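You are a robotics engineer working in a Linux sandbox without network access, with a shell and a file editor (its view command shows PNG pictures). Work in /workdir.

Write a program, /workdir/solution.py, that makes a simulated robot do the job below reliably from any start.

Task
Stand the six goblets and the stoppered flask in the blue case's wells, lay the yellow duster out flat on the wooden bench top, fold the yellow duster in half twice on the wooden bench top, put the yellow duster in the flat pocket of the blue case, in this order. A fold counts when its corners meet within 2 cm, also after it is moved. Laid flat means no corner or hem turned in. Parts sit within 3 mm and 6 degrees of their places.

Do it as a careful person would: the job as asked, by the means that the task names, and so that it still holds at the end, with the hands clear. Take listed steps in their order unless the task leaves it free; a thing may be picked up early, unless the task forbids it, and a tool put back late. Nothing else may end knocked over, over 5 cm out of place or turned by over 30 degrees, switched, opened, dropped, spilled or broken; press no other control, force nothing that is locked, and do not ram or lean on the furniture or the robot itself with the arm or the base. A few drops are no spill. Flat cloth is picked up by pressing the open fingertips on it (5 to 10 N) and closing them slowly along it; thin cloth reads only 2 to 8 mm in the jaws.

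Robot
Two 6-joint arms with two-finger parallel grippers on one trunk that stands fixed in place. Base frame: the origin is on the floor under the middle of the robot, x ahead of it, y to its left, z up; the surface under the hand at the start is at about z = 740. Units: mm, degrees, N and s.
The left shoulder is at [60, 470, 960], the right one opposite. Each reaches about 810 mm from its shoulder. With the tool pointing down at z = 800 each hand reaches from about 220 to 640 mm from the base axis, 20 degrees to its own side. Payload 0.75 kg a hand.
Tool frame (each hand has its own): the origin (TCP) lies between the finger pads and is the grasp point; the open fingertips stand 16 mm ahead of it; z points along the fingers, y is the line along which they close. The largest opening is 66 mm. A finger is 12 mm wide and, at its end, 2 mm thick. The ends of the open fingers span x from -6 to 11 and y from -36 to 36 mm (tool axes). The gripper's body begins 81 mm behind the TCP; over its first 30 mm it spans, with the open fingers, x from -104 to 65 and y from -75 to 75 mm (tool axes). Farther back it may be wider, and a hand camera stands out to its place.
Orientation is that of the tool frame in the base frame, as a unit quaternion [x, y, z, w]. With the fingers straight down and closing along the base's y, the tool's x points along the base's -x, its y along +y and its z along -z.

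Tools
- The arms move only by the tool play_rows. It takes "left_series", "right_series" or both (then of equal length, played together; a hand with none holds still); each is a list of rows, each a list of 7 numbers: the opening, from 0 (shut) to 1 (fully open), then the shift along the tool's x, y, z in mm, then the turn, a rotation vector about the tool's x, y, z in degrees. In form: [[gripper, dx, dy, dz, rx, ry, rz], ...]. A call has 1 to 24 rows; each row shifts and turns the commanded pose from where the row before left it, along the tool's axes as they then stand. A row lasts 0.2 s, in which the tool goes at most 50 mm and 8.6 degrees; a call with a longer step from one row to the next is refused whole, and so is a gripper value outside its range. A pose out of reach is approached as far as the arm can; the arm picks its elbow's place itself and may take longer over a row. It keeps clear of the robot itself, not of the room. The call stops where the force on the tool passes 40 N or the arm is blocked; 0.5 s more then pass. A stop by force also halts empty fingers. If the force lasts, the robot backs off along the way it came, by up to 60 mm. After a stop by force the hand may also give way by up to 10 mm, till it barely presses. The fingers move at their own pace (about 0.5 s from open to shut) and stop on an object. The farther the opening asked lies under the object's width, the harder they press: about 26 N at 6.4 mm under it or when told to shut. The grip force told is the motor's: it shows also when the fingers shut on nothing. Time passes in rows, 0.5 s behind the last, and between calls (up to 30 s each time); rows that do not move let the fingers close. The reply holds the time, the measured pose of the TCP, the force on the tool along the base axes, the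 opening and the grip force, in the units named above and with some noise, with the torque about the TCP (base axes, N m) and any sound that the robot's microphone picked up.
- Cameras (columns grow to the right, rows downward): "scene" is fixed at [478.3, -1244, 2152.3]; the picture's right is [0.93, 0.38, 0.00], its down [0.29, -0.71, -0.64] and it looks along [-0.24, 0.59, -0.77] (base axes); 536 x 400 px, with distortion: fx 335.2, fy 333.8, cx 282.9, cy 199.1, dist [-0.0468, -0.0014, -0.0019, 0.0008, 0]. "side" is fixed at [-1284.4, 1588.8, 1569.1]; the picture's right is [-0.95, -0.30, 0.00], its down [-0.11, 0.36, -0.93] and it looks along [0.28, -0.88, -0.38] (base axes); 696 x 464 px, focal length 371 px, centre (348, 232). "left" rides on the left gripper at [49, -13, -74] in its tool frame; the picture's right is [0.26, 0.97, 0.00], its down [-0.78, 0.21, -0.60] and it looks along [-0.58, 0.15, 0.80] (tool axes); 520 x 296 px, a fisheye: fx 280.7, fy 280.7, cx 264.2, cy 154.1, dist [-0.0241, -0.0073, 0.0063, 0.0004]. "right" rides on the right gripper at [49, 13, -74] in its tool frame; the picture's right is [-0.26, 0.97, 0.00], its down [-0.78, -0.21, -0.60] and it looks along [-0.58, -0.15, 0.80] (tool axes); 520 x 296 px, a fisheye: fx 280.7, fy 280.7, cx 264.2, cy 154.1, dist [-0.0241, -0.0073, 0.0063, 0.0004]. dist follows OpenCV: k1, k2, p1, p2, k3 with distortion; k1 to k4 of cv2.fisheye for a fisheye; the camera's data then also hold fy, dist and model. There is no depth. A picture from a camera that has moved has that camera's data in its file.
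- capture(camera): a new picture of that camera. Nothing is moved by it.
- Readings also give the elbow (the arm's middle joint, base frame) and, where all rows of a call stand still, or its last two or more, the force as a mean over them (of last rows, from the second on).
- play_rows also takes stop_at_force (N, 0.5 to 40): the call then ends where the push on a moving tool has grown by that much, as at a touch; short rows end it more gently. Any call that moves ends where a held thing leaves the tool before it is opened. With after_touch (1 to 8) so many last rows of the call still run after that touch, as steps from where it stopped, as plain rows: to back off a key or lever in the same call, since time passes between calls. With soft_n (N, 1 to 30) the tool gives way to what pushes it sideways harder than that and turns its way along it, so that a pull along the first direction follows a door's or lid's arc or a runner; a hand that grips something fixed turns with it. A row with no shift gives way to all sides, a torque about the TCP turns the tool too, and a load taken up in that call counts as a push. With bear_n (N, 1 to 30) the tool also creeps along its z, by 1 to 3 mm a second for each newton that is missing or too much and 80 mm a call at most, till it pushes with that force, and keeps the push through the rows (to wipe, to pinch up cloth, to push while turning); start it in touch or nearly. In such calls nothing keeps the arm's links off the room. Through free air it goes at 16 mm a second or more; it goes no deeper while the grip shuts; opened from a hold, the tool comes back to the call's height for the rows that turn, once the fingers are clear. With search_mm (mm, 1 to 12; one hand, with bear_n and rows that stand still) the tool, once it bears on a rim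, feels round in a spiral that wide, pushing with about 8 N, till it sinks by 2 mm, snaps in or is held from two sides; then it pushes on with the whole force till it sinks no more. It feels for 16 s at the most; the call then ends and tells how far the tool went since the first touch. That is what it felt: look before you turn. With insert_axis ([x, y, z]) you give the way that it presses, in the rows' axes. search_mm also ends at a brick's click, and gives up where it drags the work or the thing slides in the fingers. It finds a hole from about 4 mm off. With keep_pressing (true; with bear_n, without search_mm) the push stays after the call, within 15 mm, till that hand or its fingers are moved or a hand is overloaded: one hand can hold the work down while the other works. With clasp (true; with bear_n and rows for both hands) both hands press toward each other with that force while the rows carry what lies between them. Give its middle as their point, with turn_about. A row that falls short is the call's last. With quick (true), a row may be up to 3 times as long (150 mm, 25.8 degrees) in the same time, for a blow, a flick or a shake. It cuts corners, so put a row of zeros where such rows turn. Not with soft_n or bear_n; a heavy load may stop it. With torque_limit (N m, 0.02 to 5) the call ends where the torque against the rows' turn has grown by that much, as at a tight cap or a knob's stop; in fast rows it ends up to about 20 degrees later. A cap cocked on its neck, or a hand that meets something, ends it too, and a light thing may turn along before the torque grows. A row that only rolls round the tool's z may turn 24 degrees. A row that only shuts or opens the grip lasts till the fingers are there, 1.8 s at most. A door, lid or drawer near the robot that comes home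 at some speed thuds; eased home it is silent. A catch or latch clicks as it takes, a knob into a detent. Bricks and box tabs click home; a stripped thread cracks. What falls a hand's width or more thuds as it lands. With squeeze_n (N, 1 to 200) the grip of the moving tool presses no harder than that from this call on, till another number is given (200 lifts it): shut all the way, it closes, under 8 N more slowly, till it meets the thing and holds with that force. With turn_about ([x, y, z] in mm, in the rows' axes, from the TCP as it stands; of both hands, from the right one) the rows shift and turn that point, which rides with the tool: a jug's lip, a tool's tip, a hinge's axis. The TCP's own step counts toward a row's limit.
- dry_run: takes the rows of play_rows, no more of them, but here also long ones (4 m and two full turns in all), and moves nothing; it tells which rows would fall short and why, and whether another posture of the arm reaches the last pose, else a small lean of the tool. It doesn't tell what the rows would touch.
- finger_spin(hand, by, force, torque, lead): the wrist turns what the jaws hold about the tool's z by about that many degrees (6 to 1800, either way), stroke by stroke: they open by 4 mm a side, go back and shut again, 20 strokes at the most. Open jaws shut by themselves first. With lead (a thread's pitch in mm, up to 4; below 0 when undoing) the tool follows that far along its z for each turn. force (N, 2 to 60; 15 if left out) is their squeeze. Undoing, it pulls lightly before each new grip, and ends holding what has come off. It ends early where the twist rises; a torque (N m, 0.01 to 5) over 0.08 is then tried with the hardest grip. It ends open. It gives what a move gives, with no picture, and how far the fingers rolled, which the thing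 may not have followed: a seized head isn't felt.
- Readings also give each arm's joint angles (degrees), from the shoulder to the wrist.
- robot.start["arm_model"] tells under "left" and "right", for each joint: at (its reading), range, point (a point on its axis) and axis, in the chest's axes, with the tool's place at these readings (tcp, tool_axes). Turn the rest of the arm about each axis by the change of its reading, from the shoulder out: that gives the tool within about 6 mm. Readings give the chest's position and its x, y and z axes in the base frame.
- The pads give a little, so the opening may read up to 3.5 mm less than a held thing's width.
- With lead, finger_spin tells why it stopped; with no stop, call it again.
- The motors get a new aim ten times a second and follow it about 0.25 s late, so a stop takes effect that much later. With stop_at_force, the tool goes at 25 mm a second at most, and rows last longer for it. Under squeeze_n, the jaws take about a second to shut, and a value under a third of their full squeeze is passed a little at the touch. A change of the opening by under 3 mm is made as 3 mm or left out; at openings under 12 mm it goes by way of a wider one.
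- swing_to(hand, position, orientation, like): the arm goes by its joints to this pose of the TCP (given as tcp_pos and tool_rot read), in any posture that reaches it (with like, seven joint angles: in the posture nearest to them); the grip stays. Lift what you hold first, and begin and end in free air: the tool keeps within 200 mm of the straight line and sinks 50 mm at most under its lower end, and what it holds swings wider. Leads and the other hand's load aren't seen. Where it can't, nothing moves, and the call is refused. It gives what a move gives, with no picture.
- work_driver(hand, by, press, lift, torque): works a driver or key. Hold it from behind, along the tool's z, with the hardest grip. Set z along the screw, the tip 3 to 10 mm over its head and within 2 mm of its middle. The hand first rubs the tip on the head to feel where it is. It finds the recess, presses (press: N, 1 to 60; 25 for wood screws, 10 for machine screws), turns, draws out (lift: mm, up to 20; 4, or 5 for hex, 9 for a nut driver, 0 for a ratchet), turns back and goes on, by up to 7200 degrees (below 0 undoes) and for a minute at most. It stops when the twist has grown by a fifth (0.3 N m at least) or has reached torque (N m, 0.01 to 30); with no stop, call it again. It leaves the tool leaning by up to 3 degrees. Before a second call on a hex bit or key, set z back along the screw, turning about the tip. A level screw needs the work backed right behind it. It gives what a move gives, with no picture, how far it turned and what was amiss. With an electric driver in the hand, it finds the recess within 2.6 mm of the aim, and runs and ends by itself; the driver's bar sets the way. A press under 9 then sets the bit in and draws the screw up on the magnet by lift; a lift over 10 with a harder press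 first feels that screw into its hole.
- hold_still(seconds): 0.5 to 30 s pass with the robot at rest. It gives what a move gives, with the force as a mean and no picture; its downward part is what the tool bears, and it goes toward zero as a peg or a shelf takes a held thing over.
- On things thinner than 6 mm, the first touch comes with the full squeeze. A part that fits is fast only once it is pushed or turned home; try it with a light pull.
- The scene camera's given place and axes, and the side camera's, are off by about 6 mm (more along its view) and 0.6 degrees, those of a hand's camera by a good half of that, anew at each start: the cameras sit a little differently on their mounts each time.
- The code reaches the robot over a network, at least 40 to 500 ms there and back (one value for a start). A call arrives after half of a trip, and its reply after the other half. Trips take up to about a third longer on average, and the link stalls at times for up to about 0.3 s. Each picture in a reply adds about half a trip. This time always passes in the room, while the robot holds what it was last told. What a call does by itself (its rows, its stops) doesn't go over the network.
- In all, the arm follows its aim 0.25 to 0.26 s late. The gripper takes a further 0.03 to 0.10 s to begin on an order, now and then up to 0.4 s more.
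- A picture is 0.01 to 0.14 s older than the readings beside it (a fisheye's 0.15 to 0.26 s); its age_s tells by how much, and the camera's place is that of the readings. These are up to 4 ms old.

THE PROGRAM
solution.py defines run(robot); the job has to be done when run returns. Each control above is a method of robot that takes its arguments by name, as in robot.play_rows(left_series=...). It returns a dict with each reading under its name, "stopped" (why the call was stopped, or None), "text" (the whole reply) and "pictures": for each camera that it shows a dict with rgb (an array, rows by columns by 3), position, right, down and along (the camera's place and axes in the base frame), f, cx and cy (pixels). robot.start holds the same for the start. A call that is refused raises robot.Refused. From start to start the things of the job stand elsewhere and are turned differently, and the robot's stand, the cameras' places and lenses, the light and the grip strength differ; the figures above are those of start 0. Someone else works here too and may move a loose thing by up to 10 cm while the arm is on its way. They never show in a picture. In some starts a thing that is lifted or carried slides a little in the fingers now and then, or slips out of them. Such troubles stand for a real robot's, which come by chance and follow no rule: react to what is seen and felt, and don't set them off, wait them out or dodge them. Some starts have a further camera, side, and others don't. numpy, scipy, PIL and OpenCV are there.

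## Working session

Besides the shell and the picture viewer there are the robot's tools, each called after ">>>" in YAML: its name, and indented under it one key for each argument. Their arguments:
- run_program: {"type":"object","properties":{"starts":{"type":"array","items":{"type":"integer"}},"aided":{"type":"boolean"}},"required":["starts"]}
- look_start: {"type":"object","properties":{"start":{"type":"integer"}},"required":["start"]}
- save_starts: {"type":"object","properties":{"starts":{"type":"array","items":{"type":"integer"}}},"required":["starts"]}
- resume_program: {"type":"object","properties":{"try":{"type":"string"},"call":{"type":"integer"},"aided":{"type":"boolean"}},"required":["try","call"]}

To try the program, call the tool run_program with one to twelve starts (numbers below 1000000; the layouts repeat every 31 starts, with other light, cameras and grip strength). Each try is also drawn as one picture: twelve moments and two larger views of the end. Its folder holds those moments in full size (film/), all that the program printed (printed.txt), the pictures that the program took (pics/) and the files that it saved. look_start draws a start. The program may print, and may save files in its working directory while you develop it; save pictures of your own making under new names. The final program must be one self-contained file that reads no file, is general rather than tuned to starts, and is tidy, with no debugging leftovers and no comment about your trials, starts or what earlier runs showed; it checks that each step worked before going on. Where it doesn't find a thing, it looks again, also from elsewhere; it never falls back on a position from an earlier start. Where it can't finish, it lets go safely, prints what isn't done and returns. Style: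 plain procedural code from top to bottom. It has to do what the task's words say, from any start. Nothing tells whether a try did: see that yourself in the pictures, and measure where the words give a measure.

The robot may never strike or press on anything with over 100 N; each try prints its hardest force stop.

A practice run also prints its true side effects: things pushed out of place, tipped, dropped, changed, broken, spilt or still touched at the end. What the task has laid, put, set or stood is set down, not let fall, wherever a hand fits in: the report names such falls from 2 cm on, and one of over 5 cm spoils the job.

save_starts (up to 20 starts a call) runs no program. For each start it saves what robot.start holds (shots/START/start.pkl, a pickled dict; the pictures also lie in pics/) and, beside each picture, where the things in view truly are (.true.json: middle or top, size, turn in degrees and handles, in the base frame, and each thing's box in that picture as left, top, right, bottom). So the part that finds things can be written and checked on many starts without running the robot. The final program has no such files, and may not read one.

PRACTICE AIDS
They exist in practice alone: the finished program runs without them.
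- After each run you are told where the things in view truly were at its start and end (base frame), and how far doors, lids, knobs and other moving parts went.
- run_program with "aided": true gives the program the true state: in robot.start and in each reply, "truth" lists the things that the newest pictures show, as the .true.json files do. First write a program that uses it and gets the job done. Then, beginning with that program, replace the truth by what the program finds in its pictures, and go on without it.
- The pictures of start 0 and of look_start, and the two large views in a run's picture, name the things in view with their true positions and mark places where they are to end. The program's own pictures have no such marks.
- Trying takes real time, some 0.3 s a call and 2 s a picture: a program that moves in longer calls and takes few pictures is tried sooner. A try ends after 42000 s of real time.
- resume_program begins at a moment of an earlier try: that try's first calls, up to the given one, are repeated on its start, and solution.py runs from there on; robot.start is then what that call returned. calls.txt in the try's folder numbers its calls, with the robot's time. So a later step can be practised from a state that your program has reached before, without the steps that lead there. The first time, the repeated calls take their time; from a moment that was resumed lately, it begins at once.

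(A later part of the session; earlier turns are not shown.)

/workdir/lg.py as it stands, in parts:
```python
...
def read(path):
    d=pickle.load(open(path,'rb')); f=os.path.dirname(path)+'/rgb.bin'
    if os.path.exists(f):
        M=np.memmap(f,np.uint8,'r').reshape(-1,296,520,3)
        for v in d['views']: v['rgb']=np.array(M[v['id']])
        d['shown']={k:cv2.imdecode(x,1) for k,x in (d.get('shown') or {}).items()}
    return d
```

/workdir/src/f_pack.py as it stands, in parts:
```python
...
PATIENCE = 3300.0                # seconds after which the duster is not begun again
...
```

```bash
cd /workdir && awk '/^\[17[7-9] |^\[1[89][0-9] |^\[2[0-9][0-9] /' runs/102_start210/log.txt | grep -v "place \|travel at" | sed 's/array//g; s/  */ /g; s/\[ /[/g' | cut -c1-170 | head -60
```

```text
[177 307s] shut 21.4 [-0.2 0.2 -1. -0.1 0.1 0. ]
[178 311s] stopped: stopped in row 16 (right hand): the held thing left the tool; the commanded pose is now the measured one
[183 317s] case 59 fits 99 moved [-0.8 0.2 -0.1] camera [0. -0. -0.1 0. 0. -0. ]
[185 319s] case 60 fits 105 moved [-0.9 0.2 -0.1] camera [0.2 0. -0.3 0. 0. -0. ]
[187 322s] case 61 fits 114 moved [-1. 0.2 -0.1] camera [0.3 0.1 -0.3 -0. -0.1 -0.1]
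[189 325s] case 62 fits 62 moved [-1. 0.3 -0.1] camera [0.2 -0.2 -0.5 -0.1 -0. -0. ]
[189 325s] goblet [624. 22. 808.] [621.1 17.2 752. ] 0.21
[189 325s] goblet [548. -266. 808.] [547.8 -265.3 751.9] 0.13
[189 325s] goblet [694. 33. 808.] [694.4 34.2 740. ] 0.06
[189 325s] goblet [311. -448. 808.] [311.2 -450.9 740. ] 0.05
[189 325s] goblet [622. 22. 810.] [618.5 19.4 812. ] 0.26
[189 325s] goblet [548. -264. 810.] [546.7 -265.9 812. ] 0.18
[189 325s] goblet [540. -224. 810.] [541.5 -224.8 812. ] 0.1
[189 325s] goblet [690. 31. 810.] [686.8 33.7 800. ] 0.1
[189 325s] goblet [676. -8. 810.] [681.4 -0.2 800. ] 0.07
[189 325s] goblet [255. -406. 810.] [252.1 -405.7 800. ] 0.12
[189 325s] flask [448. -295. 855.] [448.5 -294.7 752. ] 0.07
[189 325s] flask [644. -24. 855.] [641.2 -27.5 740. ] 0.1
[189 325s] flask [588. -28. 855.] [588.8 -31.1 778.5] 0.04
[189 325s] flask [506. -189. 855.] [506.2 -187.9 752. ] 0.07
[189 325s] resting stopper [476. -291. 760.] [473.3 -286.8 771.8] [-0.0, 0.0, 1.0] 0.6
[189 325s] resting stopper [243. -448. 760.] [233.6 -460.1 750.5] [-0.67, -0.59, -0.45] 0.41
[189 325s] resting stopper [568. -250. 760.] [570.3 -254.8 773.8] [0.0, 0.0, 1.0] 0.33
[189 325s] resting stopper [584. -270. 760.] [570.3 -254.8 773.8] [0.0, 0.0, 1.0] 0.33
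[189 325s] resting stopper [612. -294. 760.] [603.2 -292.2 761.1] [0.03, -0.87, -0.5] 0.26
[190 330s] MARK set7 call 190
[192 333s] case 63 fits 98 moved [0.4 1.6 -0.1] camera [-0.1 -0.1 -0.7 -0.1 0.2 -0. ]
[194 335s] case 64 fits 108 moved [0.2 1.4 -0.1] camera [0.8 0.7 -0.5 0.1 -0.1 -0.1]
[196 337s] case 65 fits 109 moved [-0. 1.3 -0.1] camera [0.7 0.5 -0.4 0. -0.1 -0.1]
[198 340s] case 66 fits 58 moved [-0.1 1.2 -0.1] camera [0.5 0.1 -0.4 -0. -0.1 -0. ]
[200 343s] case 67 fits 68 moved [-0.2 1.1 -0.1] camera [0.4 0.6 -0.3 0. -0.1 -0. ]
[202 346s] case 68 fits 209 moved [-0.4 1.1 -0.1] camera [0.7 -0. -0.4 0. -0. -0. ]
[204 349s] case 69 fits 143 moved [-0.5 1. -0.1] camera [0.5 0.2 -0.5 0. 0. -0. ]
[206 351s] case 70 fits 265 moved [-0.7 1. -0.1] camera [0.7 0.3 -0.3 -0. 0. -0. ]
[208 355s] case 71 fits 94 moved [-0.8 1. -0.1] camera [0.2 -0.2 0.1 -0.1 -0.1 -0.1]
[210 357s] case 72 fits 31 moved [-0.8 0.9 -0.1] camera [0.2 0.3 0.2 0. -0. -0. ]
[210 357s] goblet [626. 20. 808.] [621. 18.9 752. ] 0.15
[210 357s] goblet [456. -253. 810.] [453.4 -250.4 812. ] 0.09
[210 357s] resting stopper [476. -291. 760.] [473.9 -285.9 771.7] [-0.0, 0.0, 1.0] 0.55
[210 357s] resting stopper [568. -270. 760.] [572.7 -253.4 773.7] [0.0, 0.0, 1.0] 0.31
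[210 357s] resting stopper [584. -252. 760.] [572.7 -253.4 773.7] [0.0, 0.0, 1.0] 0.31
[210 357s] resting stopper [243. -448. 760.] [235. -458.5 750.4] [0.52, -0.7, -0.48] 0.2
[210 357s] resting stopper [612. -298. 760.] [605.8 -295.1 760.6] [0.79, 0.45, -0.42] 0.23
[210 357s] stray flask [640. 42. 778.] (([670., 41., 772.]), 89, -1) 0.29
[210 357s] stray flask [568. -254. 766.] False 0.0
[210 357s] stray flask [592. 50. 814.] (([605., 48., 800.]), 113, -1) 0.1
[213 382s] case 73 fits 21 moved [-0.8 0.9 -0.1] camera [0. 0. 0. 0. 0. 0.]
[213 382s] stray flask [652. 41. 771.] (([668., 38., 773.]), 91, 1) 0.48
[214 383s] MARK set8 call 214
[214 383s] plan -inf None
[214 383s] plan -inf None
[214 383s] plan -inf None
[214 383s] plan -inf None
[214 383s] plan -inf None
[214 383s] plan -inf None
[214 383s] plan -inf None
[214 383s] plan -inf None
[214 383s] plan -inf None
[214 383s] plan -inf None
[214 383s] plan -inf None
```

```bash
cd /workdir && awk '/^\[2[3-9][0-9] |^\[3[0-4][0-9] /' runs/102_start206/log.txt | grep -v "place \|travel at\|goblet \[" | sed 's/array//g; s/  */ /g; s/\[ /[/g' | cut -c1-170 | head -70
```

```text
[230 452s] shut 20.4 [0.9 0.6 1. -0.1 -0.2 0. ]
[232 457s] held [-0.7 -1.1 -0. -1.2 1.5 -0. ] 0.82
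[232 457s] flask [0.5 0.1 0.3 0. 0.1 -0. ] 0.96
[234 458s] held [0.2 0.3 0.1 0.6 -0.6 -0. ] 0.77
[234 458s] flask [-0.3 0.1 0.5 0.2 0.1 -0. ] 0.75
[234 458s] side 210 aim [-0.1 -0.1 0.5] (0, 0, 0)
[235 461s] lip down [-4.1 1.8 10.1]
[236 463s] down [2.4 -0.3 5.3] [19.4 17.2 -0.2] 20.4
[236 463s] COCK -52 20
[241 472s] case 77 fits 71 moved [-2.5 -4.3 -0.3] camera [-0.1 0.1 0.1 0.1 0.1 0. ]
[243 475s] case 78 fits 113 moved [-2.5 -4.1 -0.3] camera [0.2 -0.6 0.3 -0.1 -0. -0.1]
[245 478s] case 79 fits 117 moved [-2.5 -4. -0.3] camera [-0.1 -0.4 0.3 -0.1 -0. -0. ]
[247 481s] case 80 fits 57 moved [-2.6 -3.9 -0.3] camera [0.1 -0.3 -0.2 -0.1 -0. 0. ]
[247 481s] flask [585. -142. 855.] [581.5 -137.9 778.5] 0.04
[250 486s] case 81 fits 13 moved [-2.6 -3.9 -0.3] camera [0. 0. 0. 0. 0. 0.]
[253 490s] case 82 fits 14 moved [-2.6 -3.9 -0.3] camera [0. 0. 0. 0. 0. 0.]
[256 493s] case 83 fits 69 moved [-2.6 -3.9 -0.3] camera [0.1 -0. 0.1 0. -0. -0. ]
[256 493s] flask [-2.7 2. 1.3 -0.2 -0.1 0. ] 0.9
[256 493s] flask [-2.8 0.4 1.4 0. -0.1 0. ] 0.76
[256 493s] flask [-0.8 -0.3 0.8 0.1 0.1 0. ] 0.63
[256 493s] PLUG [-4.8 -4.9 4.8] 0.1 [0.1, 0.13] 25 [([660.0, -68.0, 751.0], 93)]
[257 495s] MARK set10 call 257
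[259 499s] case 84 fits 76 moved [-3.1 -3.2 -0.4] camera [0. -0.1 -0. -0. 0.1 0. ]
[261 501s] case 85 fits 120 moved [-3.1 -3.1 -0.3] camera [-0.1 -0.2 0.3 0. 0.1 -0.1]
[263 504s] case 86 fits 116 moved [-3.1 -3.1 -0.3] camera [-0.1 -0.1 0.3 -0.1 0. -0. ]
[265 507s] case 87 fits 64 moved [-3.1 -3.1 -0.3] camera [-0. -0. -0.2 -0. 0. 0. ]
[267 510s] case 88 fits 55 moved [-3. -3.1 -0.3] camera [-0.1 0. 0.2 0. 0. -0. ]
[269 513s] case 89 fits 160 moved [-3. -3.1 -0.3] camera [0. -0.2 0.3 -0. 0.1 0. ]
[271 516s] case 90 fits 158 moved [-3.1 -3. -0.3] camera [0.1 -0.2 0.3 -0. 0.1 -0. ]
[273 519s] case 91 fits 247 moved [-3.1 -3. -0.3] camera [0.1 -0.2 -0.2 -0.1 0.1 -0. ]
[275 523s] case 92 fits 78 moved [-3.1 -2.9 -0.3] camera [-0.1 -0.1 0. -0. 0. -0. ]
[277 526s] case 93 fits 36 moved [-3.1 -3. -0.3] camera [0.3 0. 0.2 0. -0.1 -0. ]
[280 532s] case 94 fits 17 moved [-3.1 -3. -0.3] camera [0. 0. 0. 0. 0. 0.]
[283 536s] case 95 fits 13 moved [-3.1 -3. -0.3] camera [0. 0. 0. 0. 0. 0.]
[286 540s] case 96 fits 65 moved [-3.1 -3. -0.3] camera [-0. 0.3 0.4 0.1 -0. -0. ]
[286 540s] flask [-1.8 1.3 0.9 -0.2 -0.1 0. ] 0.88
[286 540s] flask [-2.1 -0. 1.2 0.1 0. -0. ] 0.81
[286 540s] flask [-0.3 -0.9 1. 0.1 0.1 0. ] 0.55
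[286 540s] PLUG [-5.5 -5.6 3.2] 0.13 [0.13, 0.13] 24 [([660.0, -68.0, 751.0], 93)]
[286 540s] stray stopper [661. -68. 752.] False 0.0
[286 540s] stray stopper [703. -370. 752.] (([709., -370., 751.]), 96, 122) 0.3
[289 550s] case 97 fits 0 moved [-3.1 -3. -0.3] camera [0. 0. 0. 0. 0. 0.]
[292 553s] case 98 fits 0 moved [-3.1 -3. -0.3] camera [0. 0. 0. 0. 0. 0.]
[295 557s] case 99 fits 24 moved [-3.1 -3. -0.3] camera [0. 0. 0. 0. 0. 0.]
[295 557s] stray stopper [710. -371. 751.] (([709., -360., 753.]), 73, -62) 0.19
[296 559s] MARK set11 call 296
[298 564s] case 100 fits 81 moved [-3.3 -2.8 -0.3] camera [0. -0. 0.1 0. 0.1 -0. ]
[300 567s] case 101 fits 115 moved [-3.3 -2.7 -0.3] camera [0. -0. 0.2 0. 0. -0. ]
[302 570s] case 102 fits 115 moved [-3.2 -2.8 -0.3] camera [-0.1 0.1 0.1 -0. 0. 0.1]
[304 573s] case 103 fits 56 moved [-3.2 -2.8 -0.3] camera [-0. -0. -0.2 -0. 0. 0. ]
[306 576s] case 104 fits 35 moved [-3.3 -2.8 -0.3] camera [0.3 0.1 0.3 0. -0.1 -0. ]
[308 578s] case 105 fits 86 moved [-3.3 -2.8 -0.3] camera [-0.1 -0.1 -0.1 -0.1 0. -0. ]
[310 583s] case 106 fits 238 moved [-3.3 -2.7 -0.3] camera [0. -0.1 -0. -0. 0.1 -0. ]
[312 585s] case 107 fits 155 moved [-3.3 -2.7 -0.3] camera [0. -0.1 0.3 -0. 0.1 0. ]
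[314 588s] case 108 fits 154 moved [-3.3 -2.7 -0.3] camera [0.1 -0. 0.4 -0. 0.1 0.1]
[316 591s] case 109 fits 57 moved [-3.2 -2.7 -0.3] camera [-0.2 0.2 0.2 0. 0. 0. ]
[316 591s] resting stopper [695. -362. 760.] [706. -348.6 751.1] [-0.17, -0.9, -0.4] 0.29
[316 591s] resting stopper [691. -340. 760.] [707.5 -337.5 751.3] [0.32, 0.94, 0.09] 0.27
[319 599s] case 110 fits 14 moved [-3.2 -2.7 -0.3] camera [0. 0. 0. 0. 0. 0.]
[322 603s] case 111 fits 16 moved [-3.2 -2.7 -0.3] camera [0. 0. 0. 0. 0. 0.]
[325 607s] case 112 fits 70 moved [-3.2 -2.8 -0.3] camera [-0.1 0.4 0.3 0.1 -0. -0. ]
[325 607s] flask [-1.7 0.9 0.7 -0.2 -0.1 0. ] 0.86
[325 607s] flask [-1.6 -0.1 0.9 0.1 -0. -0. ] 0.71
[325 607s] flask [-0.3 -0.9 1.2 0.1 0.1 0. ] 0.65
[325 607s] PLUG [-5.3 -5. 3.1] 0.12 [0.12, 0.11] 24 [([660.0, -68.0, 751.0], 93)]
[325 607s] stray stopper [661. -68. 752.] False 0.0
[325 607s] stray stopper [703. -370. 752.] (([710., -370., 751.]), 98, 121) 0.29
[328 617s] case 113 fits 0 moved [-3.2 -2.8 -0.3] camera [0. 0. 0. 0. 0. 0.]
[331 621s] case 114 fits 0 moved [-3.2 -2.8 -0.3] camera [0. 0. 0. 0. 0. 0.]
[334 624s] case 115 fits 18 moved [-3.2 -2.8 -0.3] camera [0. 0. 0. 0. 0. 0.]
```

```bash
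cd /workdir && grep -n "def fit_stray" -A42 src/g_set_see.py | cut -c1-170; grep -n "def strays\|def find_stray" -A45 src/g_set_see.py | cut -c1-170 | head -80
```

```text
312:def fit_stray(views, kind, spot):
313-    """The pose of a thing that rests in any way about a spot; with how well it suits the pictures."""
314-    shifts, fits = np.array(list(product(range(-9, 10, 3), repeat=3))), [(None, 0.0)]
315-    poses = [pose(spot, turn(2, yaw) @ turn(1, tilt)) @ pose(-SEEN_AT[kind] * UP)
316-             for yaw, tilt in [(0, 0), (0, 180), *product(range(0, 360, 15), (55, 72, 90, 112))]]
317-    for _, T in best_matches(views, kind, poses, shifts, 10):
318-        T, share = fit_thing(views, kind, T, (5, 5, 5, 8, 8, 10))
319-        if -5 < gap_under(kind, T) < 17:
320-            score = np.mean([match_thing([view], kind, T, shifts / 6)[0] for view in views])
321-            fits.append((shifted(T, max(-gap_under(kind, T), 0) * UP), (share + score) / 2))
322-    T, merit = max(fits, key=lambda fit: fit[1])
323-    dev_print("  stray", kind, spot.round(), T is not None and (middle_of(kind, T).round(), round(np.degrees(np.arccos(T[2, 2]))), round(heading(T[:3, 2]))), round(me
324-    return T, merit
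325-
326-
327-def in_vain(kind, T):
328-    """How often a close look has found nothing where this thing is thought to be."""
329-    return sum(length(middle_of(kind, T) - miss) < 15 for miss in WORLD["misses"])
330-
331-
332-def find_strays(views, kind):
333-    """Poses in which a missing thing may lie, the likeliest first."""
334-    fits = [fit_stray(views, kind, spot) for spot in stray_spots(views, kind)[:8]]
335-    fits = [(T, merit - 0.1 * in_vain(kind, T)) for T, merit in fits if T is not None]
336-    return [T for T, merit in sorted(fits, key=lambda fit: -fit[1]) if merit > 0.17]
337-
338-
339-def find_resting(views, missing):
340-    """The likeliest of what lies about for the missing kinds; less likely where a close look found nothing."""
341-    things = []
342-    for _, spot in patches_on(views, BOARD + 8, 10)[:7]:
343-        share, kind, T = max(((fit[1], kind, fit[0]) for kind in set(missing) for fit in [fit_resting(views, kind, spot)]),
344-                             key=lambda entry: entry[0])
345-        if share > 0.4:
346-            things.append(dict(kind=kind, T=T, share=share - 0.15 * in_vain(kind, T)))
347-            leave_out(views, things[-1:])
348-    things.sort(key=lambda thing: -thing["share"])
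349-    return [thing for kind in set(missing) for thing in [t for t in things if t["kind"] == kind][:missing.count(kind)]]
350-
351-
352-PLACES = [("goblet", well) for well in GOBLET_WELLS] + [("flask", FLASK_WELL)]
353-PLUGGED = pose(95 * UP)          # the stopper's pose in the flask's frame
354-
332:def find_strays(views, kind):
333-    """Poses in which a missing thing may lie, the likeliest first."""
334-    fits = [fit_stray(views, kind, spot) for spot in stray_spots(views, kind)[:8]]
335-    fits = [(T, merit - 0.1 * in_vain(kind, T)) for T, merit in fits if T is not None]
336-    return [T for T, merit in sorted(fits, key=lambda fit: -fit[1]) if merit > 0.17]
337-
338-
339-def find_resting(views, missing):
340-    """The likeliest of what lies about for the missing kinds; less likely where a close look found nothing."""
341-    things = []
342-    for _, spot in patches_on(views, BOARD + 8, 10)[:7]:
343-        share, kind, T = max(((fit[1], kind, fit[0]) for kind in set(missing) for fit in [fit_resting(views, kind, spot)]),
344-                             key=lambda entry: entry[0])
345-        if share > 0.4:
346-            things.append(dict(kind=kind, T=T, share=share - 0.15 * in_vain(kind, T)))
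347-            leave_out(views, things[-1:])
348-    things.sort(key=lambda thing: -thing["share"])
349-    return [thing for kind in set(missing) for thing in [t for t in things if t["kind"] == kind][:missing.count(kind)]]
350-
351-
352-PLACES = [("goblet", well) for well in GOBLET_WELLS] + [("flask", FLASK_WELL)]
353-PLUGGED = pose(95 * UP)          # the stopper's pose in the flask's frame
354-
355-
356-def well_pose(well):
357-    return pose(carry(WORLD["case"], [*well, WELL_FLOOR]))
358-
359-
360-def found_at(views, kind, place, T):
361-    """The thing that stands in a place with the pose T, or on its edge; `home` tells whether it sits right."""
362-    (low, low_share), (high, high_share) = (fit_thing(views, kind, shifted(T, height * UP), (2, 2, 0.8, 5, 5, 1), 5.0)
363-                                            for height in (0, 10))
364-    off = gap(low @ pose(HEIGHT[kind] / 2 * UP), T @ pose(HEIGHT[kind] / 2 * UP))
365-    felt = place in WORLD["seated"]
366-    home = low_share > high_share - 0.1 * felt and (felt or length(off[:2]) < 2.5 and length(off[3:5]) < 5)
367-    dev_print("  place", place, "%.2f/%.2f" % (low_share, high_share), low_share > 0.2 and off.round(1), "%.1f,%.0f" % (length(off[:2]), length(off[3:5])))  #DEV
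368-    if max(low_share, high_share) < (0.3 if felt else 0.45 if place == "mouth" else 0.38):
369-        return []
370-    return [dict(kind=kind, T=T if home else low if low_share > high_share else high, share=1.0, place=place, home=home)]
371-
372-
373-def found_in_mouth(views, flask):
374-    """As found_at, for the stopper in close pictures, which also show whether it is cocked, high or upside down."""
375-    for view in views:
376-        seen, share = fit_thing([view], "flask", flask, (3, 3, 3, 0.5, 0.5, 0.5), 6.0)
377-        dev_print("  flask", gap(seen, flask).round(1), round(share, 2))  #DEV
```

```bash
cd /workdir && cat src/f_pack.py src/i_run.py | cut -c1-200
```

```text
# ---------------------------------------------------------------- into the pocket

# The way of the clamp beside the corners, from the pocket's middle. Its last stroke draws out a lengthwise pleat.
INTO_POCKET = [(-16, -66, 122), (-12, -50, 102), (-5, -18, 72), (3, 15, 42), (8, 36, 18), (12, 44, 9), (37, 45, 9)]
PATIENCE = 3300.0                # seconds after which the duster is not begun again


def turn_square(square):
    """Turn the folded duster by a quarter, pressing near its corners, so that its hems face the bench's end."""
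    frame = frame_of(square)
    spot = frame[1] + 58 * unit(frame.mean(0) - frame[1])
    goal = np.array([405, min(spot[1] + 170, bench_end() - 55)])
    if not drag(spot, goal - spot, 180 - lengthwise(frame), opening=44, across=True):
        raise Trouble("the folded duster is out of reach")
    WORLD["folds"] = [0, 90]
    square = resurvey(box_round(goal - 30, 190), 0.25)
    dev_folded("turned", square)  #DEV
    return square


def over_pocket(x, y, height):
    """The left hand's pose over a place in the pocket, leaning as far as the reach needs."""
    spot = carry(WORLD["case"], POCKET_MIDDLE + (x, y, 0))
    for lean in range(20, 80, 2):
        T = sloping(spot, POCKET - BENCH + height, -lean, heading(WORLD["case"][:3, 0]))
        if reachable("left", shifted(T, 10 * toward(bearing("left", spot)))):
            return T
    return None


def look_into_pocket():
    go("left", overhead(box_round(carry(WORLD["case"], POCKET_MIDDLE), 200), 135), grip=FULL, rest=2)
    view = snap("left")
    refind_case(view)
    return shape_from(bench_map(view, POCKET + 4))


def carry_to_pocket(square, slack):
    """Clamp all layers of the square beside their corners, and bring it to the pocket."""
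    look_into_pocket()
    clamp_end(checked_square(turn_square(square), slack + 2), 0.25, 38)
    lay_in_pocket()


def lay_in_pocket():
    """Lift the clamped square and draw it down into the pocket from the right to the left."""
    tip, stations = tip_of("left")[:2], ((10, 60, -30), (50, 150, -20), (110, 210, -20))
    lead({"left": [sloping(tip - (0, back), height, lean) for back, height, lean in stations]}, speed=14)
    lead({"left": [over_pocket(-10, -55, 190)]}, speed=22, rest=5)
    lead({"left": [over_pocket(*station) for station in INTO_POCKET]}, speed=12, rest=1)
    unclamp()


def rise_of_corners(shape):
    """How far the packed duster's corners stand up. Seen aslant, what is raised seems to lie farther off than from above."""
    from_above, spot = pocket_places(shape["outline"]), carry(WORLD["case"], POCKET_MIDDLE + (30, 30, 0))
    park("left")
    go("right", viewpoint(spot, bearing("right", spot), 280, range(22, 0, -4)), grip=FULL, rest=2)
    view = snap("right")
    park("right")
    follow_case(view, 0.3)
    aslant, eye = shape_from(bench_map(view, POCKET + 4, 3)), view["T"][:3, 3]
    dev_shape(aslant, None, "glance"); view["tag"] = "aslant"  #DEV
    if aslant is None:
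        return 0.0
    near, far = (np.linalg.norm(places - pocket_places(eye[:2]), axis=1).max() for places in (from_above, pocket_places(aslant["outline"])))
    dev_print("RISE", round((1 - near / far) * (eye[2] - POCKET), 1), round(near), round(far), round(eye[2] - POCKET))  #DEV
    return (1 - near / far) * (eye[2] - POCKET)


def in_pocket(slack):
    """Look whether the duster lies wholly in the pocket, with its layers still on one another."""
    shape = look_into_pocket()
    dev_shape(shape, None, "glance"); dev_folded("PACKED", shape); dev_mark("packed")  #DEV
    dev_print("room", shape and np.r_[POCKET_SIZE / 2 + pocket_places(shape["outline"]).min(0), POCKET_SIZE / 2 - pocket_places(shape["outline"]).max(0)].round())  #DEV
    return (shape is not None and shape["area"] > 0.19 * DUSTER ** 2 and sides_of(frame_of(shape)).max() < DUSTER / 2 + 11 + slack
            and np.all(np.abs(pocket_places(shape["outline"])) < POCKET_SIZE / 2 + 3) and rise_of_corners(shape) < 13 + slack)


def see_to_duster():
    """Lay the duster out, fold it twice and put it in the pocket; after a mishap, begin again."""
    WORLD["rods"] = [(carry(WORLD["case"], (x, y, POCKET)), carry(WORLD["case"], (x, y, 885 if radius > 20 else 830)), radius + 3)
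                     for x, y, radius in WELLS]
    WORLD.update(daring=0, folds=[])             # folds: the headings of those that the duster lies in
    park("right")
    for attempt in range(24):
        if WORLD["clock"] > PATIENCE:
            break
        try:
            shape = iron(find_duster())
            if shape is None:
                continue
            if not lies_flat(shape, min(2 + 0.4 * attempt, 6)):
                dev_print("SPREAD"); dev_budget()  #DEV
                tell("The duster covers %.0f %% of its size and is taken up." % (100 * shape["area"] / DUSTER ** 2))
                spread(shape, attempt)
                continue
            dev_report("FLAT"); dev_mark("flat")  #DEV
            tell("The duster lies flat.")
            slack = 0.4 * max(attempt - 6, 0)
            carry_to_pocket(second_fold(first_fold(shape, slack), slack), slack)
            if in_pocket(slack):
                return
            raise Trouble("it does not lie neatly in the pocket")
        except Trouble as trouble:
            tell("The duster is begun again: %s." % trouble)
            dev_print("MISHAP", trouble); dev_now("mishap")  #DEV
            put_duster_down()
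    raise Trouble("the duster has been begun too often")


# ---------------------------------------------------------------- the job

def get_ready(robot):
    """Let each arm learn its errors from the case, with the other one out of its way."""
    wake_up(robot)
    for hand in ("right", "left"):
        park(OTHER[hand])
        calibrate(hand)
    park("left")


def let_go_safely():
    """Set down whatever is still held, and take both hands clear."""
    if ARM["right"]["grip"] == 0 and holding():
        lower_by_touch()
    put_duster_down()


def run(robot):
    undone = ["the goblets and the stoppered flask are not all in their wells", "the duster is not folded and in the pocket"]
    try:
        get_ready(robot)
        stand_set()
        undone.pop(0)
        tell("The goblets and the stoppered flask stand in their wells.")
        see_to_duster()
        tell("The job is done.")
    except Trouble as trouble:
        tell("Stopped, because %s. Not done: %s." % (trouble, "; ".join(undone)))
        dev_print("STOPPED", trouble)  #DEV
    except (ArithmeticError, LookupError, TypeError, ValueError, cv2.error, robot.Refused) as error:
        tell("Stopped by something unforeseen (%r). Not done: %s." % (error, "; ".join(undone)))
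        dev_print("STOPPED", traceback.format_exc())  #DEV
    try:
        let_go_safely()
    except Trouble as trouble:
        tell("The hands are not both clear: %s." % trouble)
        dev_print("NOT CLEAR", trouble)  #DEV
```

```bash
cd /workdir && sed -i 's/^PATIENCE = 3300.0 /PATIENCE = 6000.0 /' src/f_pack.py && python3 final.py && cp solution.py v/final_103.py && grep -c "" solution.py && grep -n "dev_\|#DEV\|truth\|open(" solution.py | head; python3 -c "
import ast,sys
ast.parse(open('solution.py').read()); print('ok')"; python3 -m pyflakes solution.py 2>/dev/null | head
```

```text
unused: ['gripper_body']
twice: set()
  3124  20924 153193 solution.py
0
3124
ok
```

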